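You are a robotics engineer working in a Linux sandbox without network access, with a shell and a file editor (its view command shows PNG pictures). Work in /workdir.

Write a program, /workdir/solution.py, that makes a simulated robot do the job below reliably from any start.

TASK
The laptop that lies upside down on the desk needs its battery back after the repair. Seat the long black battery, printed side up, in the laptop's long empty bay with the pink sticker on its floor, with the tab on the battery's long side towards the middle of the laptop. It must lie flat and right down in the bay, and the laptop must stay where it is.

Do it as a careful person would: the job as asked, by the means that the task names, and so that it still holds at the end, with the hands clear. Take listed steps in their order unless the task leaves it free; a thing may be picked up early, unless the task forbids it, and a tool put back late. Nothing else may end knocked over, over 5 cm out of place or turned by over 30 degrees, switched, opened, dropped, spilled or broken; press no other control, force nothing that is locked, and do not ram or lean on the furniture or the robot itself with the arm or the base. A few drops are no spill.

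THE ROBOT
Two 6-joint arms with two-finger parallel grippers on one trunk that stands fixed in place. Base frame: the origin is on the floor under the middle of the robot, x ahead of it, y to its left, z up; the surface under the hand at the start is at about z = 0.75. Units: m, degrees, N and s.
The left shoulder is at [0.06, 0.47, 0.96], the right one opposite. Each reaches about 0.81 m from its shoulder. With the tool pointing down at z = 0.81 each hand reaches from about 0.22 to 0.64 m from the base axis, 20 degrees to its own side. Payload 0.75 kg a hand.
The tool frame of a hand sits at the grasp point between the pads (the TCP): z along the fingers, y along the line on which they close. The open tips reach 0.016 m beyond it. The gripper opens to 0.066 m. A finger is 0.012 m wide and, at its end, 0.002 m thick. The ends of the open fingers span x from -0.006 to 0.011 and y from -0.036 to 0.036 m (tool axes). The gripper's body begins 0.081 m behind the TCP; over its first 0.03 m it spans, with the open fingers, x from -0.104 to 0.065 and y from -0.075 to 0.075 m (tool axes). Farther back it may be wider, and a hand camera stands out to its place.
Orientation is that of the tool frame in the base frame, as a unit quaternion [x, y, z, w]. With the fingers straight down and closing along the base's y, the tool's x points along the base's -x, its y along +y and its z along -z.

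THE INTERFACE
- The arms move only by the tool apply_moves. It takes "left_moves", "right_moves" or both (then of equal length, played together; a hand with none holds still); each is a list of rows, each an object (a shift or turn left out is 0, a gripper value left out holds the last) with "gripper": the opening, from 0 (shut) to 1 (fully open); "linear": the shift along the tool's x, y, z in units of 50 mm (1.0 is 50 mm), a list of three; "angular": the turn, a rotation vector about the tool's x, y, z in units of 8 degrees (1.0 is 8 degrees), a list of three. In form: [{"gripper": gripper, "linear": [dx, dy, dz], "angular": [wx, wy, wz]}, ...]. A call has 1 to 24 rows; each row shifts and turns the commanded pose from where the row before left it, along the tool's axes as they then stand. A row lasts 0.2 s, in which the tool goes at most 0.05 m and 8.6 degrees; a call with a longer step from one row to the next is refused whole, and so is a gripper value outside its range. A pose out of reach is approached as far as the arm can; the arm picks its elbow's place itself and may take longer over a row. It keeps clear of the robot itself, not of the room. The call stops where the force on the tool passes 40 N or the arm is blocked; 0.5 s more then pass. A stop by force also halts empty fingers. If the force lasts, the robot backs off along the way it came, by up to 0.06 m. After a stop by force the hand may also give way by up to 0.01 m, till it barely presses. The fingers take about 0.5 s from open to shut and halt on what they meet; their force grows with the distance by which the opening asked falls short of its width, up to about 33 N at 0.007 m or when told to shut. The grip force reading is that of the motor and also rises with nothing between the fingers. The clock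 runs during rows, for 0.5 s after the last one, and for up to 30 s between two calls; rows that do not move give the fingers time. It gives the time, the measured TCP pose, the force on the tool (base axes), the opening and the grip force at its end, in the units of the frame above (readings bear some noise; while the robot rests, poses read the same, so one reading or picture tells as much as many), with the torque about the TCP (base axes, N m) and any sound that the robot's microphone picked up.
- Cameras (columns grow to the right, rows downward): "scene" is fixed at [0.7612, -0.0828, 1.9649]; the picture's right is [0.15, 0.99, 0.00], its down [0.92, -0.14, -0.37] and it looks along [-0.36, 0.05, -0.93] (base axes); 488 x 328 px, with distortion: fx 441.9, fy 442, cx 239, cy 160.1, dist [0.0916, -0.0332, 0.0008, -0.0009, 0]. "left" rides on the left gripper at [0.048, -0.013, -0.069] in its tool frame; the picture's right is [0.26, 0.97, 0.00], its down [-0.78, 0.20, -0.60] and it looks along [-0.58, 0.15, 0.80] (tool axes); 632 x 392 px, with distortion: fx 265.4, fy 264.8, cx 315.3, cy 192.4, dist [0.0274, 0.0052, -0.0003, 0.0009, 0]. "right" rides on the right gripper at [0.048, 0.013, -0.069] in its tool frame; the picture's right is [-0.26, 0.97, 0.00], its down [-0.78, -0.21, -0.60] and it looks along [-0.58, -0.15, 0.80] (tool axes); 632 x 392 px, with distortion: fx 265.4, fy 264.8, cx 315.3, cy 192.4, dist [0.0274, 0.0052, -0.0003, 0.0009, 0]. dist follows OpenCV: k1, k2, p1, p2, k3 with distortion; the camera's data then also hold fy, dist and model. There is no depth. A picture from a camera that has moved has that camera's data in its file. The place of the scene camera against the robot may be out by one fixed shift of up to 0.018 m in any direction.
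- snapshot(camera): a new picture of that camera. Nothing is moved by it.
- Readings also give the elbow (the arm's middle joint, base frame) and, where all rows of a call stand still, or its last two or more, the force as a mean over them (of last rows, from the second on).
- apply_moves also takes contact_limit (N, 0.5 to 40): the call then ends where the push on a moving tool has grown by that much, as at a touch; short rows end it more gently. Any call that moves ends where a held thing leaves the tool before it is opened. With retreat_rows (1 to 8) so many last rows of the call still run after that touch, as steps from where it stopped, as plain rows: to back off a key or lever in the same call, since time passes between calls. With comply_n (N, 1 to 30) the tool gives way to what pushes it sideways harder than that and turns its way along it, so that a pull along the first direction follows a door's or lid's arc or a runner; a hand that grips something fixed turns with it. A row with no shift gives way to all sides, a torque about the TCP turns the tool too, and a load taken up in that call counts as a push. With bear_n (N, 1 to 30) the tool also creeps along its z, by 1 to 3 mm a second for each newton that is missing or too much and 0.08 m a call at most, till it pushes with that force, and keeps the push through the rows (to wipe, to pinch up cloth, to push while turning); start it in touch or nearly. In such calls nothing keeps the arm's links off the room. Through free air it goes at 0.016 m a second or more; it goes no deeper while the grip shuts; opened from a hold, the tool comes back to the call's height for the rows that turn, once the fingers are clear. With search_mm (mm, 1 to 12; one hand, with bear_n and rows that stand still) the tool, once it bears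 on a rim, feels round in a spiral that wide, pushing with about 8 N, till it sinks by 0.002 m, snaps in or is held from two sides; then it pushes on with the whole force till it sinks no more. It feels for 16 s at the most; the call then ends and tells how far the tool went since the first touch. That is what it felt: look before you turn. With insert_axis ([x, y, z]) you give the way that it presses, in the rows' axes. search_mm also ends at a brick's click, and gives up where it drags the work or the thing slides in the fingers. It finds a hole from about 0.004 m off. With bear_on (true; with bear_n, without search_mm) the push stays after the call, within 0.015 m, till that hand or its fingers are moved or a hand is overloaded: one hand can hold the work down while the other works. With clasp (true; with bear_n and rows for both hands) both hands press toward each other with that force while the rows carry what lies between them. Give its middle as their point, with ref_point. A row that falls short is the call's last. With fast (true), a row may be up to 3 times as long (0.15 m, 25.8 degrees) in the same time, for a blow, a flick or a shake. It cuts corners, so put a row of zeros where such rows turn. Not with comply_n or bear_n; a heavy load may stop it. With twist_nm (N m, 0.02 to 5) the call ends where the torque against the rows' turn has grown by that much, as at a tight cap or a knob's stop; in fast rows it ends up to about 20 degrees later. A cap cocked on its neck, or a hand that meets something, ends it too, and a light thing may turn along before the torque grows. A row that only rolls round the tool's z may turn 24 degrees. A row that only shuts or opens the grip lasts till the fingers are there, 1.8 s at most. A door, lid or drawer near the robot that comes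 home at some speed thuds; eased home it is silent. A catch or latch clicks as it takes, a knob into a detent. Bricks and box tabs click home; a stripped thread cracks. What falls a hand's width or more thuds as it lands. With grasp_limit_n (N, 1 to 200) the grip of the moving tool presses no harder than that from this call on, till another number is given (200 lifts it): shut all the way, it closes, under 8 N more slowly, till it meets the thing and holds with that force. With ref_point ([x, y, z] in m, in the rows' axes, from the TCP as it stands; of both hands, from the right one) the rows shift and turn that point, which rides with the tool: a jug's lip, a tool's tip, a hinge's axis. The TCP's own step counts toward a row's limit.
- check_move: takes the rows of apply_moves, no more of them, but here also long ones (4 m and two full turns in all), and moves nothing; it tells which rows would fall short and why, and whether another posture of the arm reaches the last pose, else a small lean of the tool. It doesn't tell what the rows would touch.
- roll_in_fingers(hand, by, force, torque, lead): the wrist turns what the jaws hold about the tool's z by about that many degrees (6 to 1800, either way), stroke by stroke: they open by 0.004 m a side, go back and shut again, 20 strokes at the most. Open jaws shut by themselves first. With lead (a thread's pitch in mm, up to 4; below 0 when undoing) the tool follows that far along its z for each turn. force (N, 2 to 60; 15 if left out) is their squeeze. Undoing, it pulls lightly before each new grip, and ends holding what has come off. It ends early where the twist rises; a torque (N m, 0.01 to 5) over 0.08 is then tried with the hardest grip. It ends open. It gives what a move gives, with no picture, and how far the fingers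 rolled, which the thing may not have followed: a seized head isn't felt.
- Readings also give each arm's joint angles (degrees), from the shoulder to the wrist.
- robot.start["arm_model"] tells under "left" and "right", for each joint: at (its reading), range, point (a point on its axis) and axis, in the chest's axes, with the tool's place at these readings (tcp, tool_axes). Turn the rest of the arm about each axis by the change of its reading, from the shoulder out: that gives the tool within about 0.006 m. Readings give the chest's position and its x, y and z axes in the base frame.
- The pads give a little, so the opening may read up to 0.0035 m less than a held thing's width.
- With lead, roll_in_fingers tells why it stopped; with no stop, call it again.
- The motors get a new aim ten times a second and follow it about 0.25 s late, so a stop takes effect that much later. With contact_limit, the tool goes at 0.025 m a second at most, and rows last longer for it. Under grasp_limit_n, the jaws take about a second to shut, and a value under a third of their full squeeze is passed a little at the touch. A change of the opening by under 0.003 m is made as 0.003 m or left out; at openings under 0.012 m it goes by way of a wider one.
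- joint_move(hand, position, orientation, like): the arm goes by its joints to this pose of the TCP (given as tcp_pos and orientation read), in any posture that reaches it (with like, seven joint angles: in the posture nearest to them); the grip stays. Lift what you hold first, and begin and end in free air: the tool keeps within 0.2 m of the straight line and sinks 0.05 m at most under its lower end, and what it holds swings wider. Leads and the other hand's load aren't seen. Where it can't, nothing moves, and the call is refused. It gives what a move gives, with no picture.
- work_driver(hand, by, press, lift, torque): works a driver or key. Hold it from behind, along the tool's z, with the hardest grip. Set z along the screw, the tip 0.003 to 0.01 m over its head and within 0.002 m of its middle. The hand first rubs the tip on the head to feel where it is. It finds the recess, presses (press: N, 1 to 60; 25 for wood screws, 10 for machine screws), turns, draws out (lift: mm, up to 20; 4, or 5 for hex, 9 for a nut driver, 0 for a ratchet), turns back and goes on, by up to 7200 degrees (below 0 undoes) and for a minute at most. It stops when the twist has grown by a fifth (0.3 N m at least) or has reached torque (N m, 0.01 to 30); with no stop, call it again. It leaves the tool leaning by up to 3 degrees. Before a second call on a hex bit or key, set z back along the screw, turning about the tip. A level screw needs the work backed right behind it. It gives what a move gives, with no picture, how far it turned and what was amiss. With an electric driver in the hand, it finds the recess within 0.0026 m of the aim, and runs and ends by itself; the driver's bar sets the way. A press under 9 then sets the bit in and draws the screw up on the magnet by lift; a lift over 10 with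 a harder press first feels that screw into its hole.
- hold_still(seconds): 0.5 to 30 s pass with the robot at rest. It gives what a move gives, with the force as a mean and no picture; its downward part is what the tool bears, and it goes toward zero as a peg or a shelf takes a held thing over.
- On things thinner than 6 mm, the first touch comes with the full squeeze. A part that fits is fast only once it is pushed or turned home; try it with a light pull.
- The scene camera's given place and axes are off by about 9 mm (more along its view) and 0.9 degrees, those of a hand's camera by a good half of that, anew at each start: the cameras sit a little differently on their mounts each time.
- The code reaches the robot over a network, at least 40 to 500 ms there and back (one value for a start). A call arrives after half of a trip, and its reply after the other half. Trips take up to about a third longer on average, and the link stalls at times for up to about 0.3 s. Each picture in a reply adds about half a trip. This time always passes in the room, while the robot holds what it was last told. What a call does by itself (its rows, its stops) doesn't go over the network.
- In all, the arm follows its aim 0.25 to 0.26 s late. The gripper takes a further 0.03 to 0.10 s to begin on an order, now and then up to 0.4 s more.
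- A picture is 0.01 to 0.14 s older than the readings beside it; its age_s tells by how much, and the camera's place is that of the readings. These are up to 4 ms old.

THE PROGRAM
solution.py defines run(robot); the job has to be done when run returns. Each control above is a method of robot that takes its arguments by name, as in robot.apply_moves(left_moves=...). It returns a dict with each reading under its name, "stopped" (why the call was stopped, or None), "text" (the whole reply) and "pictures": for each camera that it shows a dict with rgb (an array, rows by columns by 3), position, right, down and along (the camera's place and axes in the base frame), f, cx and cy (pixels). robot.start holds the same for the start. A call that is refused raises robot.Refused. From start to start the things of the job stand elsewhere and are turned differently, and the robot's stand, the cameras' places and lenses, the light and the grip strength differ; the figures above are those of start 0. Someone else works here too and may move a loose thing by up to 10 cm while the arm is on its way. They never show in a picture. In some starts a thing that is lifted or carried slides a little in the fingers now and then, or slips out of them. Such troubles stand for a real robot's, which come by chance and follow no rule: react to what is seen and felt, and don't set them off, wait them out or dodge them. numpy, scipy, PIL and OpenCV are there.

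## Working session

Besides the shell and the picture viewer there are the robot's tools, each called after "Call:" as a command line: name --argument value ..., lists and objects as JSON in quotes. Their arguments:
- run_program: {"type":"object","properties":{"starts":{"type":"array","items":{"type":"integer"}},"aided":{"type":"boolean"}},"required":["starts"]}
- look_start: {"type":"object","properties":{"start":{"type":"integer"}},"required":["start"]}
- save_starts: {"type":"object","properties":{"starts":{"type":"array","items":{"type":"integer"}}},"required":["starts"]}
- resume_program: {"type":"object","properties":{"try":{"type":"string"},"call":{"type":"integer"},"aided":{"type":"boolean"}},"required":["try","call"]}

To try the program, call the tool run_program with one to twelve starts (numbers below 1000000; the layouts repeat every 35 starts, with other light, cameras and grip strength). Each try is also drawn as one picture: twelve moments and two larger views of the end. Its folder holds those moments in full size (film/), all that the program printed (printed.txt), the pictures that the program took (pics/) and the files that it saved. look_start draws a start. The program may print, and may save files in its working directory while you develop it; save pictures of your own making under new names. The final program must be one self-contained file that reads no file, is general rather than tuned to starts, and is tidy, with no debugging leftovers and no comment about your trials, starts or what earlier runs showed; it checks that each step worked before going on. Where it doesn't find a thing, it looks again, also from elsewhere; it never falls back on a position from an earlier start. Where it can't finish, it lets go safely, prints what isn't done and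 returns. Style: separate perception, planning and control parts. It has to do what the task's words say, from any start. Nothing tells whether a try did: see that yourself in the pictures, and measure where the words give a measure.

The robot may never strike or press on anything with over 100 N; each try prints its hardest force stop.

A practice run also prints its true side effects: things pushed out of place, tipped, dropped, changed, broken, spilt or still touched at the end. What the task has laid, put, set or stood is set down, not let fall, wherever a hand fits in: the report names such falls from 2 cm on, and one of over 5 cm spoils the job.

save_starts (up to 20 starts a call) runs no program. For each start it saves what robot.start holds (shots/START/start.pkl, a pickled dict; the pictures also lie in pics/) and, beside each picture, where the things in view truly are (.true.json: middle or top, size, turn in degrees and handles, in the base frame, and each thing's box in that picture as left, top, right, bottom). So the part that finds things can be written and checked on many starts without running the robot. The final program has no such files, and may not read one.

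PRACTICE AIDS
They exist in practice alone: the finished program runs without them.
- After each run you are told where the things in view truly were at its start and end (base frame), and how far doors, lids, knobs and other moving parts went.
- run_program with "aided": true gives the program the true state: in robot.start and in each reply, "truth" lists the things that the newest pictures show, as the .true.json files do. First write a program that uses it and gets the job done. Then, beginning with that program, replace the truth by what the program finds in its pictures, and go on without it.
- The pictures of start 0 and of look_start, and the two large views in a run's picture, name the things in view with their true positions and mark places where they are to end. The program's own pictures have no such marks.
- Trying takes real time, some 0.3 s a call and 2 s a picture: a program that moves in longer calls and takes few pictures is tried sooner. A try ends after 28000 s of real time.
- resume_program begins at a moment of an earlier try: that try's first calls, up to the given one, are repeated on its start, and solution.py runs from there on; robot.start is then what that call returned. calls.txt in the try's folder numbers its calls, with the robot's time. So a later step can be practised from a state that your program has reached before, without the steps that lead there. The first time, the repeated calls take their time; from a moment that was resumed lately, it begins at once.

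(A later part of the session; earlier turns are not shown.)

```bash
cd /workdir; cat src/30_control.py src/40_planning.py
```

```text
# =============================================================================
# Control
# =============================================================================

class Setback(Exception):
    """A step did not work; the job looks at how things lie and tries again."""


class Kinematics:
    """An arm's six moving joints, from the model that the robot gives."""
    MOVING = [0, 1, 3, 4, 5, 6]
    SHOULDER, ELBOW, ROLL = 1, 2, 5

    def __init__(self, model, chest):
        self.rest = np.radians(model["at"])[self.MOVING]
        self.limits = np.radians(model["range"])[self.MOVING] + np.radians([5, -5])
        self.limits[self.ELBOW, 0] = np.radians(32)             # stay short of full stretch
        self.points = transform(chest, model["point"])[self.MOVING]
        axes = np.array(model["axis"])[self.MOVING] @ chest[:3, :3].T
        self.axes = axes / np.linalg.norm(axes, axis=1, keepdims=True)
        self.rest_tool = chest @ pose(model["tcp"], Rotation.from_matrix(np.transpose(model["tool_axes"])).as_matrix())
        self.shoulder = self.points[self.SHOULDER]

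    def forward(self, joints):
        """The tool's pose and its Jacobian."""
        chain, axes, points = np.eye(4), [], []
        rotations = Rotation.from_rotvec(self.axes * (joints - self.rest)[:, None]).as_matrix()
        for axis, point, rotation in zip(self.axes, self.points, rotations):
            axes.append(chain[:3, :3] @ axis)
            points.append(transform(chain, point))
            chain = chain @ pose(point - rotation @ point, rotation)
        tool = chain @ self.rest_tool
        return tool, np.hstack([np.cross(axes, tool[:3, 3] - points), axes]).T

    def follow(self, target, joints):
        """The joints nearest to `joints` that bring the tool to `target`, and whether they do."""
        joints = joints.copy()
        for _ in range(30):
            tool, jacobian = self.forward(joints)
            error = difference(target, tool)
            if np.abs(error).max() < 1e-6:
                return joints, True
            step = np.linalg.solve(jacobian.T @ jacobian + 1e-5 * np.eye(6), jacobian.T @ error)
            joints += step * min(1.0, 0.4 / np.abs(step).max())
        return joints, False

    def solve(self, target):
        """Joints within the limits for a pose, in the posture that the arm started in; else None."""
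        seed = self.rest.copy()
        headings = [np.arctan2(*(each[:2, 3] - self.shoulder[:2])[::-1]) for each in (target, self.rest_tool)]
        seed[0] += self.axes[0, 2] * (headings[0] - headings[1])
        tool, jacobian = self.forward(seed)
        seed[self.ROLL] += difference(target, tool)[3:] @ jacobian[3:, self.ROLL]
        joints, reached = self.follow(target, seed)
        joints = (joints + np.pi) % (2 * np.pi) - np.pi
        return joints if reached and np.all((joints > self.limits[:, 0]) & (joints < self.limits[:, 1])) else None


class Lag:
    """How far each joint comes to rest from its aim, learned as the arm moves.

    The shoulder has so much friction that it needs one figure for each direction
    (1 lowers the arm).  The figures are bounded, so a blocked hand never pushes hard.
    """
    STILL = np.radians(0.04)
    BOUND = np.radians(1.5)
    SHOULDER_BOUNDS = {1: np.radians((-1.2, 0.6)), -1: np.radians((0.6, 3.2))}
    LOAD_SAG = np.radians(0.5)

    def __init__(self):
        self.joints = np.zeros(6)
        self.shoulder = {1: np.radians(-0.6), -1: np.radians(1.8)}
        self.loaded = False

    def direction(self, change):
        shoulder = change[Kinematics.SHOULDER]
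        return int(np.sign(shoulder)) if abs(shoulder) > self.STILL else 0

    def expected(self, direction):
        lag = self.joints.copy()
        lag[Kinematics.SHOULDER] = self.shoulder.get(direction, np.mean(list(self.shoulder.values())))
        lag[Kinematics.SHOULDER] += self.LOAD_SAG * self.loaded
        return lag

    def learn(self, observed, direction):
        surprise = np.clip(0.6 * (observed - self.expected(direction)), -0.015, 0.015)
        self.joints = np.clip(self.joints + surprise, -self.BOUND, self.BOUND)
        if direction:
            self.shoulder[direction] = np.clip(self.shoulder[direction] + surprise[Kinematics.SHOULDER],
                                               *self.SHOULDER_BOUNDS[direction])


class Hand:
    """One arm with its gripper and camera.

    The motors misread the tool's tilt and height.  Poses that this class takes
    and gives are corrected for that, by what level() last learned from a picture.
    """
    OPEN_WIDTH = 0.066
    MAX_ROWS, ROW_SHIFT, ROW_TURN = 24, 0.05, np.radians(8)

    def __init__(self, robot, side):
        self.robot, self.side, self.reading = robot, side, robot.start
        chest = pose(robot.start["chest position"], np.transpose(robot.start["chest axes"]))
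        self.arm = Kinematics(robot.start["arm_model"][side], chest)
        self.lag = Lag()
        self.misreading = np.zeros(6)
        self.held = None            # the battery's pose in the tool, while it is held
        self.heard = ""             # the sounds during its moves, since this was last cleared
        self._take(robot.start)
        self.aim, self.goal_joints = self.read, self._joints()
        self.first_view = View(robot.start["pictures"][side])
        self.nominal_mount = inverse(self.first_view.pose) @ self.read
        self.finger_views = []
        self._prepare(self.first_view, calibrate=True)

    # ----- State

    def _take(self, reading):
        self.reading = reading
        self.heard += str(reading.get("heard") or "")
        self.read = pose(reading[f"{self.side}_tcp_pos"],
                         Rotation.from_quat(reading[f"{self.side}_orientation"]).as_matrix())

    @property
    def tool(self):
        return displaced(self.read, self.misreading)

    @property
    def opening(self):
        return self.reading[f"{self.side}_grip_width"]

    def _joints(self):
        return self.arm.follow(self.read, np.radians(self.reading[f"{self.side}_joint angles"])[self.arm.MOVING])[0]

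    def joints_for(self, target):
        return self.arm.solve(displaced(target, -self.misreading))

    def reaches(self, *targets):
        return all(self.joints_for(target) is not None for target in targets)

    # ----- Camera

    def look(self, calibrate=False):
        """A new picture; with `calibrate`, the open fingers in it also refine the camera's mount."""
        view = View(self.robot.snapshot(camera=self.side)["pictures"][self.side])
        self.read = view.pose @ self.nominal_mount
        return self._prepare(view, calibrate)

    def _prepare(self, view, calibrate):
        if calibrate and self.opening > self.OPEN_WIDTH - 2 * MM or not self.finger_views:
            self.finger_views = self.finger_views[-3:] + [view]
            self.mount = locate_fingers(self.finger_views, self.nominal_mount, self.opening)
        view.pose = self.tool @ inverse(self.mount)
        hide_fingers(view, self.mount, self.opening, 5)
        return view

    def level(self, view, fit, model):
        """Learn the misreading from a thing that lies flat on the desk."""
        up = (view.pose @ fit.in_camera)[:3, 2]
        righting = twist_pose(np.r_[0, 0, 0, np.cross(up, (0, 0, 1))])
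        self.misreading[3:] = rotation_vector(righting @ twist_pose(self.misreading))
        self.misreading[2] += model.height - (self.tool @ inverse(self.mount) @ fit.in_camera)[2, 3]
        view.pose = self.tool @ inverse(self.mount)

    # ----- Motion

    def move(self, target, pace=20 * MM, touching=False):
        """Go straight to a pose, by at most `pace` a row.

        The arm is soft, so a `touching` move to a pose inside a thing pushes on it, by about 1 N a mm.
        """
        aimed, direction = self._go(self._joints(), displaced(target, -self.misreading), pace)
        if not touching:
            self.lag.learn(self._joints() - aimed, direction)

    def push_on(self, shift, pace=2 * MM):
        """Shift the goal of a touching move, without letting up on the push."""
        self._go(self.goal_joints, pose(shift) @ self.arm.forward(self.goal_joints)[0], pace)

    def _go(self, start_joints, goal, pace):
        """Follow a straight line, aiming off by the lag; returns the joints' last aim and the shoulder's direction."""
        goal_joints = self.arm.solve(goal)
        if goal_joints is None:
            raise Setback(f"the {self.side} arm can't reach the next pose")
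        start = self.arm.forward(start_joints)[0][:3, 3]
        shift, swing = goal[:3, 3] - start, goal_joints - start_joints
        count = int(max(np.linalg.norm(shift) / pace, np.abs(swing).max() / np.radians(pace / MM / 4.5))) + 1
        aims, joints, direction = [], start_joints, 0
        self.goal_joints, self.lag.loaded = goal_joints, self.held is not None
        for share in np.arange(1, count + 1) / count:
            blend = start_joints + share * swing
            waypoint = pose(start + share * shift, self.arm.forward(blend)[0][:3, :3])
            previous, joints = joints, self.arm.follow(waypoint, blend)[0]
            direction = self.lag.direction((joints - previous) * count)
            aims.append(joints - self.lag.expected(direction))
        self._run(self._rows([self.arm.forward(aim)[0] for aim in aims]))
        return aims[-1], direction

    def settle(self, target, tolerance, pace=20 * MM):
        """Go to a pose and correct until the readings agree with it."""
        for _ in range(3):
            self.move(target, pace)
            if is_near(self.tool, target, tolerance):
                break

        self.held = None
        self._run([{"gripper": opening}] * 2)

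    def _rows(self, aims):
        rows, start = [], self.aim
        for aim in aims:
            change = difference(aim, start)
            parts = int(max(np.linalg.norm(change.reshape(2, 3), axis=1) / (self.ROW_SHIFT, self.ROW_TURN))) + 1
            for _ in range(parts):
                linear, angular = change.reshape(2, 3) @ start[:3, :3] / parts
                rows.append({"linear": (linear / self.ROW_SHIFT).tolist(),
                             "angular": (angular / self.ROW_TURN).tolist()})
                start = displaced(start, change / parts)
        return rows

    def _run(self, rows):
        for first in range(0, len(rows), self.MAX_ROWS):
            batch = rows[first:first + self.MAX_ROWS]
            try:
                self._take(self.robot.apply_moves(**{f"{self.side}_moves": batch}))
            except self.robot.Refused as refusal:
                raise Setback(f"a move was refused: {refusal}") from refusal
            for row in batch:
                self.aim = self.aim @ twist_pose(np.r_[np.multiply(row.get("linear", (0, 0, 0)), self.ROW_SHIFT),
                                                       np.multiply(row.get("angular", (0, 0, 0)), self.ROW_TURN)])
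            cut_short = self.reading["stopped"] or "commanded pose is now the measured" in self.reading["text"]
            if cut_short:
                self.aim, self.lag = self.read, Lag()
            if self.held is not None and self.opening < np.ptp(BODY_X) - 5 * MM:
                self.held = None
                raise Setback("the battery slipped out of the fingers")
            if cut_short:
                raise Setback(f"a move was cut short: {self.reading['stopped'] or 'out of reach'}")


# =============================================================================
# Planning
# =============================================================================

TOOL_DOWN = pose(rotation=np.diag([-1.0, 1.0, -1.0]))
WORK_CENTRE, WORK_RADIUS = np.array([0.45, 0.0]), 0.38          # the part of the desk that the arms reach
CARRY_HEIGHT = LAPTOP.height + BATTERY_THICKNESS + 14 * MM      # of the battery's printed face
TRAVEL_HEIGHT = DESK_HEIGHT + 0.11                              # of an empty hand
LOOK_HEIGHT = 0.11

# Depths of the fingertips below the printed face.  Only a shallow grip leaves them clear of the bay's rim.
RELAY_DEPTH, SEATING_DEPTH, LEAST_DEPTH = 14 * MM, 11.5 * MM, 7 * MM


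# ----- Grips and viewpoints --------------------------------------------------

def fingertips_at(x, y, z, end=1, lean=0):
    """The tool pointing down and closing along x, with its fingertips about this point.

    The camera is towards the +y or -y `end`; `lean` tips the tool in that plane.
    """
    return pose((x, y, z)) @ turn("z", -90 * end) @ TOOL_DOWN @ turn("y", lean) @ pose(-FINGERTIPS)


def grip_pose(depth, end=1, lean=0):
    """The tool in the battery's frame, closing across tab and back edge at the centre of mass."""
    return fingertips_at(np.mean(BATTERY_X), -0.7 * MM, -depth, end, lean)


SEATING_GRIP = grip_pose(SEATING_DEPTH)     # its camera sees the lettering and the laptop's landmarks at once


def grip_depth(grip):
    return -transform(grip, FINGERTIPS)[2]


def at_height(thing, height):
    return flat_pose(*thing[:2, 3], height, yaw_of(thing))


def over_laptop(points, bay, margin=0):
    x, y, _ = transform(inverse(bay), points).T
    return ((x > LAPTOP_X[0] - margin) & (x < LAPTOP_X[1] + margin)
            & (y > LAPTOP_Y[0] - margin) & (y < LAPTOP_Y[1] + margin))


def overlaps_laptop(battery, bay, margin=0):
    outline = box_corners(BODY_X, np.linspace(*BATTERY_Y, 15), [0])
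    return over_laptop(transform(battery, outline), bay, margin).any()


def clear_grip(grip, battery, bay):
    """The grip, made shallower until the open fingers clear laptop and desk; None if too little is left."""
    shares = np.linspace(0, 1, 8)
    outside = np.vstack([FINGERTIPS + box_corners((-half, half), (-out, out), [-up])
                         for half, out, up in np.outer(shares, (10, 13, 36)) * MM + (5 * MM, 36 * MM, 0)])
    points = transform(battery @ grip, outside)
    ground = np.where(over_laptop(points, bay), LAPTOP.height, DESK_HEIGHT)
    grip = raised(grip, max(0, (ground + 0.5 * MM - points[:, 2]).max()))
    return grip if grip_depth(grip) > LEAST_DEPTH + MM else None


def can_handle(hand, battery, grip):
    """Whether the hand reaches the battery where it lies and at carrying height, with room to correct."""
    return hand.reaches(*(each @ turn("z", yaw) @ grip for yaw in (-6, 6)
                          for each in (battery, at_height(battery, CARRY_HEIGHT))))


def can_take(hand, battery, grip, bay):
    return clear_grip(grip, battery, bay) is not None and can_handle(hand, battery, grip)


def leanings(hand, pivot):
    """Motions that lean a tool about `pivot` ever further towards the hand's shoulder."""
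    axis = np.cross((0, 0, 1), hand.arm.shoulder - pivot)
    return (turned_about(pivot, lean * axis / np.linalg.norm(axis)) for lean in np.radians(np.arange(0, 55, 6)))


def within_reach(hand, tool, pivot):
    """The pose, leaned about `pivot` as far as it takes for the hand to reach it; else None."""
    return next((each @ tool for each in leanings(hand, pivot) if hand.reaches(each @ tool)), None)


def viewpoint(hand, thing, grip=None, height=LOOK_HEIGHT):
    """A pose from which the hand's camera looks along a thing, if possible from above this grip; else None."""
    for each in [grip] * (grip is not None) + [SEATING_GRIP, grip_pose(SEATING_DEPTH, end=-1)]:
        tool = within_reach(hand, raised(at_height(thing, thing[2, 3]) @ each, height), thing[:3, 3])
        if tool is not None:
            return tool
    return None


def nearest_hand(hands, thing):
    return min(hands, key=lambda hand: np.linalg.norm(hand.arm.shoulder[:2] - thing[:2, 3]))


def parking_pose(hand):
    x, y = hand.arm.shoulder[:2]
    return pose((x + 0.27, 0.92 * y, DESK_HEIGHT + 0.24)) @ TOOL_DOWN


# ----- Getting the battery to the seating hand -------------------------------

def relay_spots(bay, giver, taker):
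    """Places beside the laptop where one hand can lay the battery for the other, best first."""
    def cost(spot, gap):
        stretch = max(np.linalg.norm(hand.arm.shoulder[:2] - spot[:2, 3]) for hand in (giver, taker))
        return stretch + 2 * abs(gap - 0.07)

    spots = [(at_height(bay @ pose((LAPTOP_X[0] - gap - np.mean(BATTERY_X), along, 0)), BATTERY.height), gap)
             for gap, along in product((0.07, 0.055), np.arange(-0.26, 0.3, 0.02))]
    spots.sort(key=lambda each: cost(*each))
    return [spot for spot, _ in spots[:12] if can_handle(taker, spot, SEATING_GRIP)]


def plan_relay(giver, taker, battery, spot, bay):
    """The giver's grip and the battery's pose on the spot; None if the giver can't do it."""
    for lean, half_turn, end in product((0, 8, 15, -8, 22, -15), (0, 180), (1, -1)):
        grip, goal = grip_pose(RELAY_DEPTH, end, lean), spot @ turn("z", half_turn)
        if (can_take(giver, battery, grip, bay) and can_handle(giver, goal, grip)
                and can_handle(taker, goal, SEATING_GRIP)):
            return grip, goal
    return None


def plan_pull(giver, taker, battery, spot, bay):
    """For a battery that can't be gripped where it lies: a short shift that helps, and the tool
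    with its shut fingertips on the battery's middle; None if there is no such pull."""
    middle = battery[:3, 3]
    inward = np.arctan2(*(giver.arm.shoulder - middle)[1::-1])
    for length, swerve in product((0.05, 0.08, 0.12), np.radians((0, -30, 30, -60, 60, -100, 100))):
        shift = length * np.array([np.cos(inward + swerve), np.sin(inward + swerve), 0])
        ends = [at_height(pose(share * shift) @ battery, BATTERY.height) for share in (0.7, 1)]
        if ends[1][0, 3] < spot[0, 3] - 0.02 or any(overlaps_laptop(each, bay) for each in ends):
            continue
        if all(plan_relay(giver, taker, each, spot, bay) for each in ends):
            upright = flat_pose(*middle, np.degrees(inward)) @ fingertips_at(0, 0, 0)
            for leaning in leanings(giver, middle):
                tool = leaning @ upright
                if giver.reaches(raised(tool, 0.05), tool, pose(shift) @ tool):
                    return shift, tool
    return None


# ----- Into the bay (poses in the bay's frame) -------------------------------

ENTRY_TILT = 10                                 # degrees, tab side down
ENTRY_X = BOLT_TIP_X - 2.5 * MM                 # of the leading edge as it passes the bolt
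ENTRY_Z = BOLT_TOP_Z - 3.5 * MM                 # of the leading edge when the battery is let go
LEADING_EDGE = box_corners(BODY_X[1:], BATTERY_Y, [-BATTERY_THICKNESS])
UNDERSIDE = box_corners(BODY_X, BATTERY_Y, [-BATTERY_THICKNESS])


def entry_pose(height):
    """The tipped battery, with its leading edge at this height over the rim."""
    return pose((ENTRY_X, 0, height)) @ turn("y", ENTRY_TILT) @ pose(-LEADING_EDGE.mean(0))


def entry_error(in_bay):
    """How far the leading edge is off its way, across and along the bay, and its ends' heights, lower first."""
    error = transform(in_bay, LEADING_EDGE) - transform(entry_pose(0), LEADING_EDGE)
    return *np.abs(error[:, :2]).max(0), *np.sort(error[:, 2])


def next_entry_height(in_bay):
    """Where the leading edge goes next: down by stages, into the bay only when lined up, out if it is caught."""
    across, along, low, high = entry_error(in_bay)
    if high < -1.5 * MM or across < 1.8 * MM and along < 1.1 * MM and low < 5 * MM:
        return ENTRY_Z
    return 2.5 * MM if -MM < low < 10 * MM else 6 * MM


def is_hooked(in_bay):
    """Whether the whole leading edge is down in the bay, past the bolt's top."""
    across, along, _, high = entry_error(in_bay)
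    return across < 12 * MM and along < 5 * MM and high < BOLT_TOP_Z - 4 * MM


def rests_on_rim(in_bay):
    return transform(in_bay, UNDERSIDE)[:, 2].max() > 5.5 * MM - BAY_DEPTH


def is_seated(in_bay):
    return is_hooked(in_bay) and transform(in_bay, UNDERSIDE)[:, 2].max() < 2.5 * MM - BAY_DEPTH


def nudge_pose(x, z):
    """The open hand astride the bay with its rear fingertip at this place, somewhat towards the bolt."""
    return fingertips_at(x + Hand.OPEN_WIDTH / 2, 0.03, z)


def back_edge_x(in_bay):
    return transform(in_bay, (BODY_X[0], 0.03, -12 * MM))[0]


def press_point(in_bay):
    """A place on the printed face, towards the end that stands higher."""
    return transform(in_bay, (0, np.clip(4 * in_bay[2, 1], -0.06, 0.06), 0))
```

```bash
cd /workdir; cat src/50_job.py; cat work/dev.py; cat work/exp9.py
```

```text
# =============================================================================
# The job
# =============================================================================

class Job:
    ATTEMPTS = 14

    def __init__(self, robot):
        self.robot = robot
        self.hands = [Hand(robot, "left"), Hand(robot, "right")]
        self.first_views = [View(robot.start["pictures"]["scene"])] + [hand.first_view for hand in self.hands]
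        self.bay = None             # pose of the bay
        self.seater = None          # the hand that reaches the bay
        self.battery = None         # pose of the battery, where it was last seen
        self.taken_from = None      # where it lay before it was last picked up
        self.spot = None            # where one hand lays it for the other

    def run(self):
        """Work until the battery is seen to be seated; returns what went wrong, or None."""
        trouble = "the battery isn't seated"
        for _ in range(self.ATTEMPTS):
            try:
                if self.advance():
                    trouble = None
                    break
            except Setback as setback:
                trouble = str(setback)
                print(f"Setback: {trouble}.")
                self.recover()
        for hand in self.hands:
            with suppress(Setback):
                self.park(hand)
        return trouble

    def advance(self):
        """Look at how the battery lies and do the next thing; True once it is seated."""
        if self.bay is None:
            self.find_laptop()
        hand = self.find_battery()
        if not is_hooked(self.in_bay()):
            if not can_take(self.seater, self.battery, SEATING_GRIP, self.bay):
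                self.relay(hand)
                return False
            self.pick_up(self.seater, SEATING_GRIP)
            self.hook_in()
        self.push_home()
        return True

    def recover(self):
        """Put a held battery back, open the fingers and get clear."""
        for hand in self.hands:
            if hand.held is not None:
                with suppress(Setback):
                    self.lift(hand)
                    self.lay_down(hand, self.taken_from)
            with suppress(Setback):
                if hand.opening < hand.OPEN_WIDTH - 2 * MM:
                    hand.set_grip(1)
                self.clear_off(hand)

    def in_bay(self):
        return inverse(self.bay) @ self.battery

    # ----- Getting about

    def clear_off(self, hand):
        tool = hand.tool
        if tool[2, 3] < TRAVEL_HEIGHT - 0.02:
            target = within_reach(hand, raised(tool, TRAVEL_HEIGHT - tool[2, 3]), tool[:3, 3])
            hand.move(raised(tool, 0.03) if target is None else target, pace=15 * MM)

    def park(self, hand):
        if np.linalg.norm(hand.tool[:3, 3] - parking_pose(hand)[:3, 3]) > 0.04:
            self.clear_off(hand)
            hand.move(parking_pose(hand), pace=35 * MM)

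    def travel(self, hand, target):
        """Take an empty hand to a pose well above the desk, with the other hand out of its way."""
        for other in self.hands:
            if other is not hand:
                self.park(other)
        self.clear_off(hand)
        hand.move(target, pace=35 * MM)

    def look_at(self, hand, thing, grip=None, height=LOOK_HEIGHT):
        """Bring a hand's camera over a place; returns the view, or None if the place is out of reach."""
        target = viewpoint(hand, thing, grip, height)
        if target is None:
            return None
        self.travel(hand, target)
        return hand.look(calibrate=True)

    # ----- Finding things

    def overviews(self):
        """Wide views, ever more thorough: those at hand, the scene with the arms aside, then sweeps."""
        if self.first_views:
            yield self.first_views
        self.first_views = None
        for hand in self.hands:
            self.park(hand)
        yield [View(self.robot.snapshot(camera="scene")["pictures"]["scene"])]
        for (x, heading), hand in product(((0.3, 90), (0.45, 90), (0.42, 20), (0.42, 160)), self.hands):
            view = self.look_at(hand, flat_pose(x, 0.35 * hand.arm.shoulder[1], DESK_HEIGHT, heading), height=0.22)
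            if view:
                yield [view]

    def candidates(self, model, pitch):
        for views in self.overviews():
            found = [each for view in views for each in search_plane(view, model, WORK_CENTRE, WORK_RADIUS, pitch, 2)]
            tried = []
            for score, guess in sorted(found, key=lambda each: -each[0]):
                if score > 0.62 and all(np.linalg.norm(guess[:2, 3] - each) > 0.06 for each in tried):
                    tried.append(guess[:2, 3])
                    yield guess

    def find_laptop(self):
        for guess in self.candidates(LAPTOP, 4 * MM):
            hand = nearest_hand(self.hands, guess)
            view = self.look_at(hand, guess @ pose((0.025, 0.03, 0)))
            fit = view and find_near(view, LAPTOP, guess)
            if fit:
                hand.level(view, fit, LAPTOP)
                self.seater, self.bay = hand, view.pose @ fit.in_camera
                return
        raise Setback("the laptop wasn't found")

    def battery_guesses(self):
        if self.battery is not None:
            yield self.battery
        yield from self.candidates(BATTERY, 2 * MM)

    def find_battery(self):
        """Get a close look at the battery with the hand that is likely to take it; returns that hand."""
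        for guess in self.battery_guesses():
            direct = can_handle(self.seater, guess, SEATING_GRIP)
            hand = self.seater if direct else nearest_hand(self.hands, guess)
            view = self.look_at(hand, guess)
            if view and self.sight_battery(hand, view, guess):
                self.first_views = None
                return hand
        self.battery = None
        raise Setback("the battery wasn't found")

    def sight_battery(self, hand, view, guess):
        """Locate a battery that isn't held, together with the laptop if it lies on that."""
        fit = find_near(view, BATTERY, guess)
        if fit is None:
            return False
        seen = view.pose @ fit.in_camera
        if overlaps_laptop(seen, self.bay):
            hide_battery(view, fit.in_camera)
            if hand is self.seater:
                self.sight_bay(view)
        elif tilt_of(seen) < 9 and abs(seen[2, 3] - BATTERY.height) < 0.02:
            hand.level(view, fit, BATTERY)
        self.battery = view.pose @ fit.in_camera
        return True

    def sight_bay(self, view):
        fit = fit_model(view, LAPTOP, inverse(view.pose) @ self.bay, (10, 4, 3)) or find_near(view, LAPTOP, self.bay)
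        if fit:
            self.seater.level(view, fit, LAPTOP)
            self.bay = view.pose @ fit.in_camera
        return fit is not None

    # ----- Handling the battery

    def pick_up(self, hand, wanted):
        """Home in on the battery by sight, grip it and lift it to carrying height."""
        def grip():
            found = clear_grip(wanted, self.battery, self.bay)
            if found is None:
                raise Setback("there is no room for the fingers beside the battery")
            return found

        if not is_near(hand.tool, raised(self.battery @ wanted, LOOK_HEIGHT), 0.03):
            view = self.look_at(hand, self.battery, wanted)
            if not (view and self.sight_battery(hand, view, self.battery)):
                raise Setback("the battery went out of sight")
        for height, tolerance in ((45 * MM, 8 * MM), (20 * MM, 3 * MM), (0, 2 * MM)):
            for _ in range(4):
                before = self.battery
                hand.settle(self.battery @ raised(grip(), height), tolerance)
                if not self.sight_battery(hand, hand.look(calibrate=height > 30 * MM), self.battery):
                    raise Setback("the battery went out of sight")
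                if not is_near(self.battery, before, 12 * MM):
                    raise Setback("the battery has been moved")
                if is_near(hand.tool, self.battery @ raised(grip(), height), tolerance):
                    break
        self.close_on_battery(hand)
        self.lift(hand)
        self.check_grip(hand)

    def close_on_battery(self, hand):
        grip = inverse(self.battery) @ hand.tool
        across, along, _ = transform(grip, FINGERTIPS)
        if abs(across - np.mean(BATTERY_X)) > 5 * MM or abs(along) > 10 * MM or grip_depth(grip) < LEAST_DEPTH:
            raise Setback("the fingers didn't get down beside the battery")
        hand.set_grip(0)
        if abs(hand.opening - np.ptp(BATTERY_X)) > 4.5 * MM:
            raise Setback("the fingers didn't close on the battery's tab")
        hand.held, self.taken_from = inverse(grip), self.battery

    def carry(self, hand, battery, pace=15 * MM, touching=False):
        held = hand.held
        try:
            hand.move(battery @ inverse(held), pace, touching)
        finally:
            self.battery = hand.tool @ held

    def lift(self, hand):
        target = at_height(hand.tool @ hand.held, CARRY_HEIGHT)
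        for _ in range(3):
            self.carry(hand, target, pace=10 * MM)
            if self.battery[2, 3] > CARRY_HEIGHT - 5 * MM:
                return
        raise Setback("the battery didn't come up")

    def check_grip(self, hand):
        """See how the battery sits in the fingers; returns the view."""
        view = hand.look()
        fit = find_held(view, hand.mount @ hand.held)
        if fit is None:
            raise Setback("the battery isn't seen in the fingers")
        hand.held = inverse(hand.mount) @ fit.in_camera
        self.battery = hand.tool @ hand.held
        hide_battery(view, fit.in_camera)
        return view

    def lay_down(self, hand, place):
        self.carry(hand, at_height(place, CARRY_HEIGHT))
        with suppress(Setback):
            self.check_grip(hand)
        self.carry(hand, raised(place, 8 * MM), pace=10 * MM)
        self.carry(hand, raised(place, -3 * MM), pace=4 * MM, touching=True)
        hand.set_grip(1)
        self.battery = place
        self.clear_off(hand)

    def choose_spot(self, hand):
        other = next(each for each in self.hands if each is not self.seater)
        for spot in relay_spots(self.bay, other, self.seater):
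            view = self.look_at(hand, spot)
            if view:
                hide_battery(view, inverse(view.pose) @ self.battery, margin=20)
                if is_bare(view, spot):
                    return spot
        raise Setback("there is no free place that both hands reach")

    def relay(self, giver):
        """Lay the battery where the seating hand can take it, or at least pull it to where it can be gripped."""
        if self.spot is None:
            self.spot = self.choose_spot(giver)
        plan = plan_relay(giver, self.seater, self.battery, self.spot, self.bay)
        if plan is None:
            self.pull(giver)
            return
        grip, place = plan
        self.pick_up(giver, grip)
        self.lay_down(giver, place)

    def pull(self, hand):
        plan = plan_pull(hand, self.seater, self.battery, self.spot, self.bay)
        if plan is None:
            raise Setback("the battery lies where it can't be gripped")
        shift, tool = plan
        self.travel(hand, raised(tool, 0.05))
        hand.set_grip(0)
        hand.settle(raised(tool, 12 * MM), 3 * MM, pace=10 * MM)
        hand.move(raised(tool, -5 * MM), pace=4 * MM, touching=True)
        hand.move(raised(pose(shift) @ tool, -5 * MM), pace=6 * MM, touching=True)
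        self.clear_off(hand)
        hand.set_grip(1)
        self.battery = pose(shift) @ self.battery

    # ----- Seating it

    def hook_in(self):
        """Steer the tipped battery's leading edge into the bay by sight, past the bolt, and let go."""
        hand = self.seater
        self.carry(hand, at_height(self.bay @ entry_pose(0), CARRY_HEIGHT))
        for _ in range(30):
            if not self.sight_bay(self.check_grip(hand)):
                raise Setback("the laptop went out of sight")
            self.battery = hand.tool @ hand.held
            if entry_error(self.in_bay())[3] < ENTRY_Z + 2 * MM:
                hand.set_grip(1)
                return
            height = next_entry_height(self.in_bay())
            self.carry(hand, self.bay @ entry_pose(height), pace=3 * MM, touching=height < 0)
        raise Setback("the battery didn't go into the bay")

    def push_home(self):
        """Nudge the hooked battery off the rim, press it down, and see that it is seated."""
        pressed = False
        for attempt in range(6):
            self.inspect()
            if not is_hooked(self.in_bay()):
                raise Setback("the battery's edge isn't down in the bay")
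            if pressed and is_seated(self.in_bay()):
                return
            if rests_on_rim(self.in_bay()) and attempt != 3:
                self.nudge(overrun=min(4 + 3 * attempt, 10) * MM)
            else:
                self.press()
                pressed = True
        raise Setback("the battery doesn't go right down")

    def inspect(self):
        """Rise from the bay and see from just above, with open fingers, how the battery lies in it."""
        hand = self.seater
        above = inverse(self.bay) @ hand.tool
        if above[2, 3] < 40 * MM:
            hand.move(raised(hand.tool, 40 * MM - above[2, 3]), pace=6 * MM)
        if hand.opening < hand.OPEN_WIDTH - 2 * MM:
            hand.set_grip(1)
        hand.move(self.bay @ nudge_pose(BAY_X[0] - 10 * MM, 22 * MM), pace=10 * MM)
        if not self.sight_battery(hand, hand.look(), self.battery):
            raise Setback("the battery isn't seen in the bay")

    def nudge(self, overrun):
        """Push the back edge forward with the rear finger; the arm's give takes up the `overrun`."""
        hand = self.seater
        start = back_edge_x(self.in_bay()) - 5 * MM
        hand.settle(self.bay @ nudge_pose(start, 13 * MM), 2.5 * MM, pace=5 * MM)
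        hand.settle(self.bay @ nudge_pose(start, 6.5 * MM), 2 * MM, pace=3 * MM)
        hand.move(self.bay @ nudge_pose(BODY_X[0] + overrun, 5.5 * MM), pace=2 * MM, touching=True)
        hand.move(self.bay @ nudge_pose(BODY_X[0] - 5 * MM, 8 * MM), pace=4 * MM, touching=True)

    def press(self):
        hand = self.seater
        tool = self.bay @ fingertips_at(*press_point(self.in_bay()))
        hand.set_grip(0)
        hand.settle(raised(tool, 7 * MM), 2.5 * MM, pace=5 * MM)
        hand.move(raised(tool, -7 * MM), pace=2.5 * MM, touching=True)


def run(robot):
    trouble = Job(robot).run()
    print(f"Not done: {trouble}." if trouble else "The battery is seated in its bay.")


# ---- development wrapper (not part of the final program)
import pickle as _pk, sys as _sys, traceback as _tb, copy as _cp, os as _os, json as _js
np.set_printoptions(precision=1, suppress=True, linewidth=200)
_LOG = open('dev.txt', 'w'); _REC = []; _ST = {}; _J = []
def _p(*a): print(*a, file=_LOG, flush=True)
def _tw(d): return np.r_[d[:3] * 1e3, np.degrees(d[3:])]
def _t(T): return _tw(difference(T, np.eye(4)))
class _Robot:
    def __init__(s, r): s._r = r; s.start = r.start; s.Refused = r.Refused; s.n = 0
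    def __getattr__(s, k):
        f = getattr(s._r, k)
        def g(**kw):
            out = f(**kw); s.n += 1
            if out.get('stopped'): _p('   STOPPED', out['stopped'])
            if k != 'snapshot':
                for l in out['text'].split('\n'):
                    if not l.startswith(('left', 'right', 'chest', 'time')): _p('   NOTE', l[:300])
            if 'truth' in out and k == 'snapshot':
                _p('   truth', [(t['name'][-7:], t['centre'], t['yaw'], t['tilt']) for t in out['truth'] if t['name'] in ('laptop', 'laptop battery')])
            return out
        return g
def _wrap(cls, name, after=None, before=None):
    f = getattr(cls, name)
    def g(s, *a, **k):
        st = before(s, *a, **k) if before else None
        out = f(s, *a, **k)
        if after: after(s, out, st, *a, **k)
        return out
    setattr(cls, name, g)
_HK = ('aim', 'lag', 'misreading', 'held', 'mount', 'read', 'reading'); _JK = ('bay', 'battery', 'taken_from', 'spot')
def _save(n):
    if not _J: return
    j = _J[0]
    hs = [{k: getattr(h, k) for k in _HK} for h in j.hands]
    for h in hs: h['lag'] = vars(h['lag']); h['reading'] = {k: v for k, v in h['reading'].items() if k != 'pictures'}
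    _ST[n] = _cp.deepcopy((hs, {k: getattr(j, k) for k in _JK}))
def _moved(s, o, st, t, *a, **k):
    j = _J[0]
    extra = ('tips', transform(inverse(j.bay) @ s.tool, FINGERTIPS) * 1e3) if j.bay is not None and s is j.seater and s.held is None and np.linalg.norm(s.tool[:3, 3] - j.bay[:3, 3]) < 0.08 else ()
    _p(f' #{s.robot.n} {s.side[0]} to', t[:3, 3] * 1e3, 'miss', _tw(difference(s.tool, t)), 'F', s.reading[s.side + '_ft_force'], 'lag', np.degrees(list(s.lag.shoulder.values())), np.degrees(s.lag.joints[[0, 2, 3, 4, 5]]), 't', s.reading['time'], *extra); _save(s.robot.n)
_wrap(Job, '__init__', lambda s, *a: _J.append(s))
_wrap(Hand, 'move', _moved)
_wrap(Hand, 'set_grip', lambda s, o, st, g: (_p(f' #{s.robot.n} grip', g, s.opening, s.reading[s.side + '_gripper_force']), _save(s.robot.n)))
_wrap(Hand, 'look', lambda s, o, st, *a, **k: _REC.append((s.robot.n, s.side, o.rgb, o.lens, o.distortion, o.pose.copy(), s.mount.copy(), s.opening)))
_wrap(Job, 'sight_battery', lambda s, o, st, h, *a, **k: _p(f' #{s.robot.n} bat', o, *((s.battery[:3, 3] * 1e3, round(yaw_of(s.battery), 1), round(tilt_of(s.battery), 1)) if o else ()), 'misread', _tw(h.misreading)[2:5], 'mount', (h.mount - h.nominal_mount)[:3, 3] * 1e3))
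_wrap(Job, 'check_grip', lambda s, o, st, h: _p(f' #{s.robot.n} held', _t(h.held @ SEATING_GRIP), h.opening))
_wrap(Job, 'sight_bay', lambda s, o, st, v: _p('   BAY', o, s.bay[:3, 3] * 1e3, round(yaw_of(s.bay), 1), *(() if s.seater.held is None else ('ENTRY', _t(inverse(entry_pose(0)) @ inverse(s.bay) @ s.seater.tool @ s.seater.held), np.array(entry_error(inverse(s.bay) @ s.seater.tool @ s.seater.held)) * 1e3))))
_wrap(Job, 'inspect', lambda s, o, st: _p('   INSPECT', _t(s.in_bay()), transform(s.in_bay(), UNDERSIDE)[:, 2] * 1e3))
for _n in ('find_laptop', 'find_battery', 'pick_up', 'relay', 'hook_in', 'push_home', 'recover', 'nudge', 'press', 'pull', 'lay_down', 'choose_spot'):
    _wrap(Job, _n, before=lambda s, *a, _n=_n, **k: _p('==', _n))
_fit0 = fit_model
def fit_model(view, model, guess, *a):
    f = _fit0(view, model, guess, *a)
    _p('     fit', 'B' if model is BATTERY else 'L', f and (f.marks, round(f.share, 2), _t(inverse(guess) @ f.in_camera))); return f
_bare0 = is_bare
def is_bare(view, spot):
    o = _bare0(view, spot); _p('   BARE', o, spot[:3, 3] * 1e3); _ST['spot'] = (len(_REC) - 1, spot, view.clear); return o
_S0 = Setback.__init__
Setback.__init__ = lambda s, *a: (_S0(s, *a), _p('!! SETBACK', *a))[0]
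_run0 = run
def _resumed(robot, name, call):
    start, states = _pk.load(open(f'/workdir/runs/{name}/state.pkl', 'rb'))
    robot.start = start; robot.n = call; job = Job(robot)
    hs, js = states[call]
    for h, d in zip(job.hands, hs):
        lag = d.pop('lag'); vars(h).update(d); vars(h.lag).update(lag)
    vars(job).update(js); job.seater = job.hands[0]; job.first_views = None
    return job
def run(robot):
    r = _Robot(robot)
    try:
        if 'experiment' in globals(): experiment(r)
        else: _run0(r)
    except Exception: _p(_tb.format_exc()); raise
    finally: _pk.dump(_REC, open('rec.pkl', 'wb')); _pk.dump((r.start, _ST), open('state.pkl', 'wb'))
def _truth(r):
    o=r.snapshot(camera='left'); t={t['name']:t for t in o.get('truth',[])}
    s=t.get('battery lock slider',{}).get('now'); _p('TRUTH',s,t['laptop']['centre'],t['laptop']['yaw']); return s
_K=[]
def look_lock(job,r):
    hand=job.seater
    hand.move(raised(hand.tool,0.02),pace=6*MM)
    hand.set_grip(1)
    hand.move(job.bay@fingertips_at(0.035,0.09,0.035))
    v=hand.look(); job.sight_bay(v); s=_truth(r); _K.append((_REC[-1],inverse(v.pose)@job.bay,s)); _pk.dump(_K,open('knob.pkl','wb')); return s
def experiment(r):
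    job=Job(r); job.find_laptop(); hand=job.seater
    hand.move(job.bay@fingertips_at(0.035,0.09,0.035))
    s=look_lock(job,r)
    for k in range(6):
        d=1 if s<0.003 else -1
        depth=3 if d>0 else (6,8,10)[k//2]
        x0=40+1e3*s-d*2-2
        at=lambda x,z: job.bay@fingertips_at(x*MM,0.098,z*MM)
        _p('MODE',depth,d)
        hand.set_grip(0)
        hand.settle(at(x0,7),2*MM,pace=5*MM); hand.heard=''
        try:
            hand.move(at(x0,-depth),pace=2.5*MM,touching=True); _p('   tips',transform(inverse(job.bay)@hand.tool,FINGERTIPS)*1e3,np.round(hand.reading['left_ft_force']))
            for n in range(8):
                if 'click' in hand.heard: break
                hand.push_on(job.bay[:3,0]*d*3*MM); _p('   tips',transform(inverse(job.bay)@hand.tool,FINGERTIPS)*1e3,np.round(hand.reading['left_ft_force']))
        except Setback: pass
        s=look_lock(job,r)
```

```bash
cd /workdir; grep -v "fit \|truth \|BAY" runs/025_start102/dev.txt | cut -c1-230 | head -150
```

```text
== find_laptop
 #1 r to [ 330.  -432.4  990. ] miss [-0.3  1.8  6.1  0.9 -0.8  0.2] F [14.9, 3.1, 2.8] lag [-0.6  1.3] [-0.1 -0.2  0.5  0.2 -0.4] t 2.8
 #2 l to [504.5 153.7 895.7] miss [-1.9  0.1 -2.1  0.2  0.4  0.4] F [-23.0, 16.3, -4.1] lag [-0.5  1.8] [0.1 0.1 0.  0.1 0.3] t 6.0
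 #4 l to [518.9 216.5 832.2] miss [ 1.7 -2.6  4.3 -0.5  0.   0. ] F [5.4, -4.0, 5.5] lag [-0.5  1.8] [ 0.  -0.5  0.3  0.5  0.2] t 9.0
 #5 l to [520.6 213.9 856.5] miss [-1.8  1.3 -6.   0.1  0.1  0.1] F [-0.9, -0.1, -8.7] lag [-0.5  1.8] [ 0.   0.3  0.3 -0.2  0.3] t 10.4
 #6 grip 1 0.0661 0.1
 #7 l to [518.9 216.5 832.2] miss [ 1.6 -1.2  5.6 -0.2 -0.  -0.2] F [0.4, -0.4, 4.1] lag [-0.6  1.8] [ 0.  -0.3  0.4  0.4  0.1] t 12.2
TRUTH 0.0 [0.57, 0.168, 0.771] -90.0
MODE 3 1
 #10 grip 0 0.0 26.0
 #11 l to [517.7 224.4 804.2] miss [ 0.2 -2.3  1.4 -0.1 -0.4  0. ] F [5.1, -3.4, 5.8] lag [-0.6  1.8] [ 0.2 -0.3  0.4  0.3  0.2] t 16.4
 #12 l to [517.7 224.4 804.2] miss [ 0.3 -0.5 -0.7 -0.  -0.3  0. ] F [-0.1, -0.5, 4.0] lag [-0.7  1.8] [ 0.2 -0.2  0.3 -0.   0.4] t 17.2
 #13 l to [517.7 224.4 794.2] miss [ 1.   0.7  3.4 -0.  -0.2  0.2] F [4.3, -3.1, 11.0] lag [-0.7  1.8] [ 0.2 -0.2  0.3 -0.   0.4] t 18.6
   tips [37.  98.8  0.4] [ 4. -3. 11.]
   tips [38.7 98.5  0.2] [-19.  11.   7.]
   NOTE heard: click
   tips [41.8 98.8  0.5] [-20.  10.   8.]
 #16 l to [523.4 225.  817.7] miss [-1.8  2.7 -3.7  0.2  0.5 -0.3] F [8.5, -5.3, -7.2] lag [-0.7  1.9] [ 0.1  0.2  0.3 -0.1  0.1] t 22.3
 #17 grip 1 0.0657 0.0
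 #18 l to [516.5 216.4 832.2] miss [-0.6  3.1 -3.   0.2  0.5 -0.2] F [-2.0, 1.5, -8.9] lag [-0.7  2. ] [-0.1  0.3  0.3 -0.1 -0.2] t 25.5
TRUTH 0.006 [0.57, 0.168, 0.771] -90.0
MODE 6 -1
 #21 grip 0 0.0 25.8
 #22 l to [527.9 223.9 804.2] miss [-2.8 -0.1 -0.8  0.5  0.6  0. ] F [-17.9, 7.6, 2.5] lag [-0.6  2. ] [ 0.   0.3  0.3  0.3 -0. ] t 29.8
 #23 l to [527.9 223.9 804.2] miss [ 0.4 -0.8  0.3 -0.   0.1  0.1] F [2.5, -2.2, -7.0] lag [-0.6  2.1] [0.1 0.1 0.3 0.4 0.1] t 30.8
 #24 l to [527.9 223.9 791.2] miss [ 2.8 -1.7  6.6 -0.3 -0.4  0. ] F [-3.7, 0.4, 11.0] lag [-0.6  2.1] [0.1 0.1 0.3 0.4 0.1] t 32.6
   tips [49.  96.3  0.6] [-4.  0. 11.]
   tips [48.9 96.3  0.3] [ 24. -13.  -3.]
   tips [47.  97.2  0.2] [ 24. -13.  -2.]
   tips [42.8 98.   0.2] [ 23. -11.  -4.]
   tips [40.3 97.8  0.3] [ 23. -11.  -4.]
   tips [37.7 97.9  0.2] [ 23. -11.  -3.]
   tips [34.3 98.5 -0.8] [ 23. -11.  -4.]
   tips [30.9 98.7 -0.9] [ 22. -12.  -5.]
   tips [27.4 98.2 -0.8] [ 22. -12.  -5.]
 #33 l to [509.1 224.8 816.4] miss [-0.1  0.3 -0.4 -0.2 -0.2  0. ] F [-2.6, 0.9, -9.9] lag [-0.6  1.9] [0.  0.4 0.3 0.1 0. ] t 43.4
 #34 grip 1 0.0661 0.1
 #35 l to [516.7 216.2 832.2] miss [ 0.5  2.  -0.1 -0.  -0.3 -0. ] F [-21.0, 12.1, 1.8] lag [-0.8  1.9] [-0.1  0.7  0.3 -0.2 -0.1] t 46.6
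TRUTH 0.006 [0.57, 0.168, 0.771] -90.0
MODE 8 -1
 #38 grip 0 0.0 26.1
 #39 l to [527.6 224.  804.2] miss [-2.3 -0.6  0.2  0.2  0.2 -0.1] F [-18.1, 10.2, 2.5] lag [-0.9  1.9] [ 0.1  0.9  0.2 -0.2 -0. ] t 50.9
 #40 l to [527.6 224.  804.2] miss [ 0.2 -1.4 -0.6  0.2  0.  -0.1] F [-21.2, 11.0, 3.0] lag [-0.7  1.9] [0.2 0.6 0.1 0.  0.1] t 51.7
 #41 l to [527.6 224.  789.2] miss [ 2.3 -2.   8.1 -0.1 -0.3  0.1] F [-5.8, 1.4, 11.9] lag [-0.7  1.9] [0.2 0.6 0.1 0.  0.1] t 53.5
   tips [48.4 96.1  0.1] [-6.  1. 12.]
   tips [49.  95.8 -0.2] [ 25. -13.  -5.]
   tips [47.3 96.6 -0.2] [ 24. -13.  -4.]
   tips [44.2 97.2 -0.3] [ 24. -11.  -4.]
   tips [41.1 97.4 -0.2] [ 23. -11.  -3.]
   tips [38.2 97.5 -0.3] [ 24. -12.  -4.]
   tips [34.9 97.2 -1.3] [ 23. -11.  -6.]
   tips [31.8 97.7 -1.2] [ 22. -11.  -5.]
   tips [28.5 97.5 -1.3] [ 23. -12.  -5.]
 #50 l to [509.9 224.1 815.9] miss [ 0.9 -0.1  0.9 -0.2 -0.3  0. ] F [-2.5, 0.0, -10.3] lag [-0.7  1.8] [ 0.1  0.7  0.1 -0.2  0. ] t 64.3
 #51 grip 1 0.0661 0.1
 #52 l to [516.4 216.3 832.2] miss [ 1.1  2.1  1.3 -0.3 -0.1 -0. ] F [-21.4, 12.7, 0.8] lag [-0.9  1.8] [-0.   0.9  0.2 -0.3 -0.2] t 67.5
TRUTH 0.006 [0.57, 0.168, 0.771] -90.0
MODE 8 -1
 #55 grip 0 0.0 25.5
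 #56 l to [527.7 224.2 804.2] miss [-1.6 -0.8 -0.3  0.1  0.4  0.2] F [-19.4, 10.2, 2.5] lag [-0.8  1.8] [ 0.   0.8  0.2 -0.1 -0.1] t 71.8
 #57 l to [527.7 224.2 789.2] miss [ 1.3 -1.5  8.4 -0.1  0.   0.2] F [-10.2, 5.4, 13.7] lag [-0.8  1.8] [ 0.   0.8  0.2 -0.1 -0.1] t 73.6
   tips [47.3 96.5  0.3] [-10.   5.  14.]
   tips [48.7 96.   0. ] [ 24. -13.  -4.]
   tips [46.9 96.5 -0.1] [ 24. -12.  -4.]
   tips [43.7 97.1  0.1] [ 23. -12.  -5.]
   tips [41.2 97.2 -0.1] [ 24. -11.  -5.]
   tips [38.  97.4 -0.1] [ 23. -12.  -3.]
   tips [34.2 97.1 -1.1] [ 24. -12.  -5.]
   tips [31.3 97.4 -1. ] [ 22. -12.  -5.]
   tips [28.5 97.3 -1.1] [ 23. -12.  -4.]
 #66 l to [509.9 224.1 816.2] miss [ 1.  -0.2  1.4 -0.2 -0.3  0. ] F [-3.1, 0.3, -9.4] lag [-0.8  1.7] [ 0.   0.8  0.2 -0.2 -0.1] t 84.4
 #67 grip 1 0.0661 0.0
 #68 l to [516.5 216.5 832.2] miss [ 0.7  1.1  1.3 -0.1 -0.2  0.3] F [-21.0, 12.4, 0.0] lag [-1.   1.7] [-0.1  1.   0.2 -0.3  0. ] t 87.6
TRUTH 0.006 [0.57, 0.168, 0.771] -90.0
MODE 10 -1
 #71 grip 0 0.0 25.8
 #72 l to [527.6 224.1 804.2] miss [-1.3 -1.2  0.4  0.3  0.6  0.2] F [-19.8, 11.0, 2.8] lag [-0.8  1.7] [0.  0.5 0.2 0.3 0.2] t 92.1
 #73 l to [527.6 224.1 787.2] miss [ 3.2 -3.  10.7 -0.4 -0.6 -0.1] F [-1.1, -0.6, 14.5] lag [-0.8  1.7] [0.  0.5 0.2 0.3 0.2] t 94.1
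   tips [49.4 95.   0.7] [-1. -1. 14.]
   tips [49.2 95.   0.3] [ 21. -12.   0.]
   tips [47.8 95.6  0.4] [ 23. -12.  -3.]
   tips [45.6 96.2  0.3] [ 24. -11.  -3.]
   tips [42.6 96.9  0.4] [ 21. -10.  -3.]
   tips [39.8 97.   0.2] [ 23. -11.  -1.]
   tips [35.4 96.7 -0.6] [18. -8. -4.]
   tips [33.3 97.2 -0.6] [ 22. -11.  -3.]
   tips [30.3 97.3 -0.4] [ 22. -11.  -4.]
 #82 l to [511.6 224.  816.8] miss [ 0.3  0.2 -1.  -0.  -0.3  0. ] F [-1.4, 0.5, -9.5] lag [-0.8  1.7] [ 0.1  0.8  0.1 -0.   0.3] t 105.0
 #83 grip 1 0.0661 0.0
 #84 l to [516.4 216.4 832.2] miss [ 0.6  1.3  0.6 -0.1 -0.3  0.1] F [-20.5, 11.8, 1.0] lag [-1.   1.7] [-0.   1.   0.1 -0.3  0.3] t 108.2
TRUTH 0.006 [0.57, 0.168, 0.771] -90.0
MODE 10 -1
 #87 grip 0 0.0 23.1
 #88 l to [527.6 224.  804.2] miss [-2.  -1.   0.9  0.3  0.6  0.1] F [-20.1, 11.1, 3.9] lag [-0.9  1.7] [0.1 0.8 0.1 0.2 0.4] t 112.4
 #89 l to [527.6 224.  804.2] miss [ 1.7 -1.   1.2 -0.1 -0.3 -0.3] F [14.1, -9.0, -6.3] lag [-0.9  1.7] [0.1 0.5 0.1 0.2 0.3] t 113.2
 #90 l to [527.6 224.  804.2] miss [ 2.6 -0.4  2.2 -0.4 -0.4 -0.2] F [22.7, -11.9, -5.3] lag [-0.9  1.7] [0.  0.3 0.1 0.2 0.1] t 113.9
 #91 l to [527.6 224.  787.2] miss [ 2.4 -0.1 10.2 -0.4 -0.5 -0.2] F [-1.6, 0.8, 16.3] lag [-0.9  1.7] [0.  0.3 0.1 0.2 0.1] t 116.1
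   tips [48.6 97.8  0.2] [-2.  1. 16.]
   tips [48.7 97.7 -0.1] [ 22. -11.  -0.]
   tips [46.7 97.7 -0. ] [ 24. -12.  -2.]
   tips [43.6 98.   0.1] [ 24. -11.  -1.]
   tips [40.3 98.1  0.1] [ 23. -11.  -2.]
   tips [38.4 98.3 -0.1] [ 22. -10.  -2.]
   tips [35.  98.2 -1. ] [ 25. -11.  -4.]
   tips [31.9 98.2 -0.9] [ 22. -11.  -3.]
   tips [28.4 97.8 -0.8] [ 22. -10.  -3.]
 #100 l to [509.7 224.5 816.4] miss [-1.4  0.6 -1.7  0.2  0.2  0.1] F [-1.9, 1.0, -8.3] lag [-0.9  1.7] [0.  0.5 0.1 0.1 0.2] t 127.0
 #101 grip 1 0.0661 0.0
 #102 l to [516.4 216.3 832.2] miss [-0.9  1.7 -0.8  0.1 -0.1  0.1] F [-20.8, 12.7, 0.3] lag [-1.1  1.7] [ 0.   1.   0.  -0.2  0.2] t 130.4
TRUTH 0.006 [0.57, 0.168, 0.771] -90.0
```

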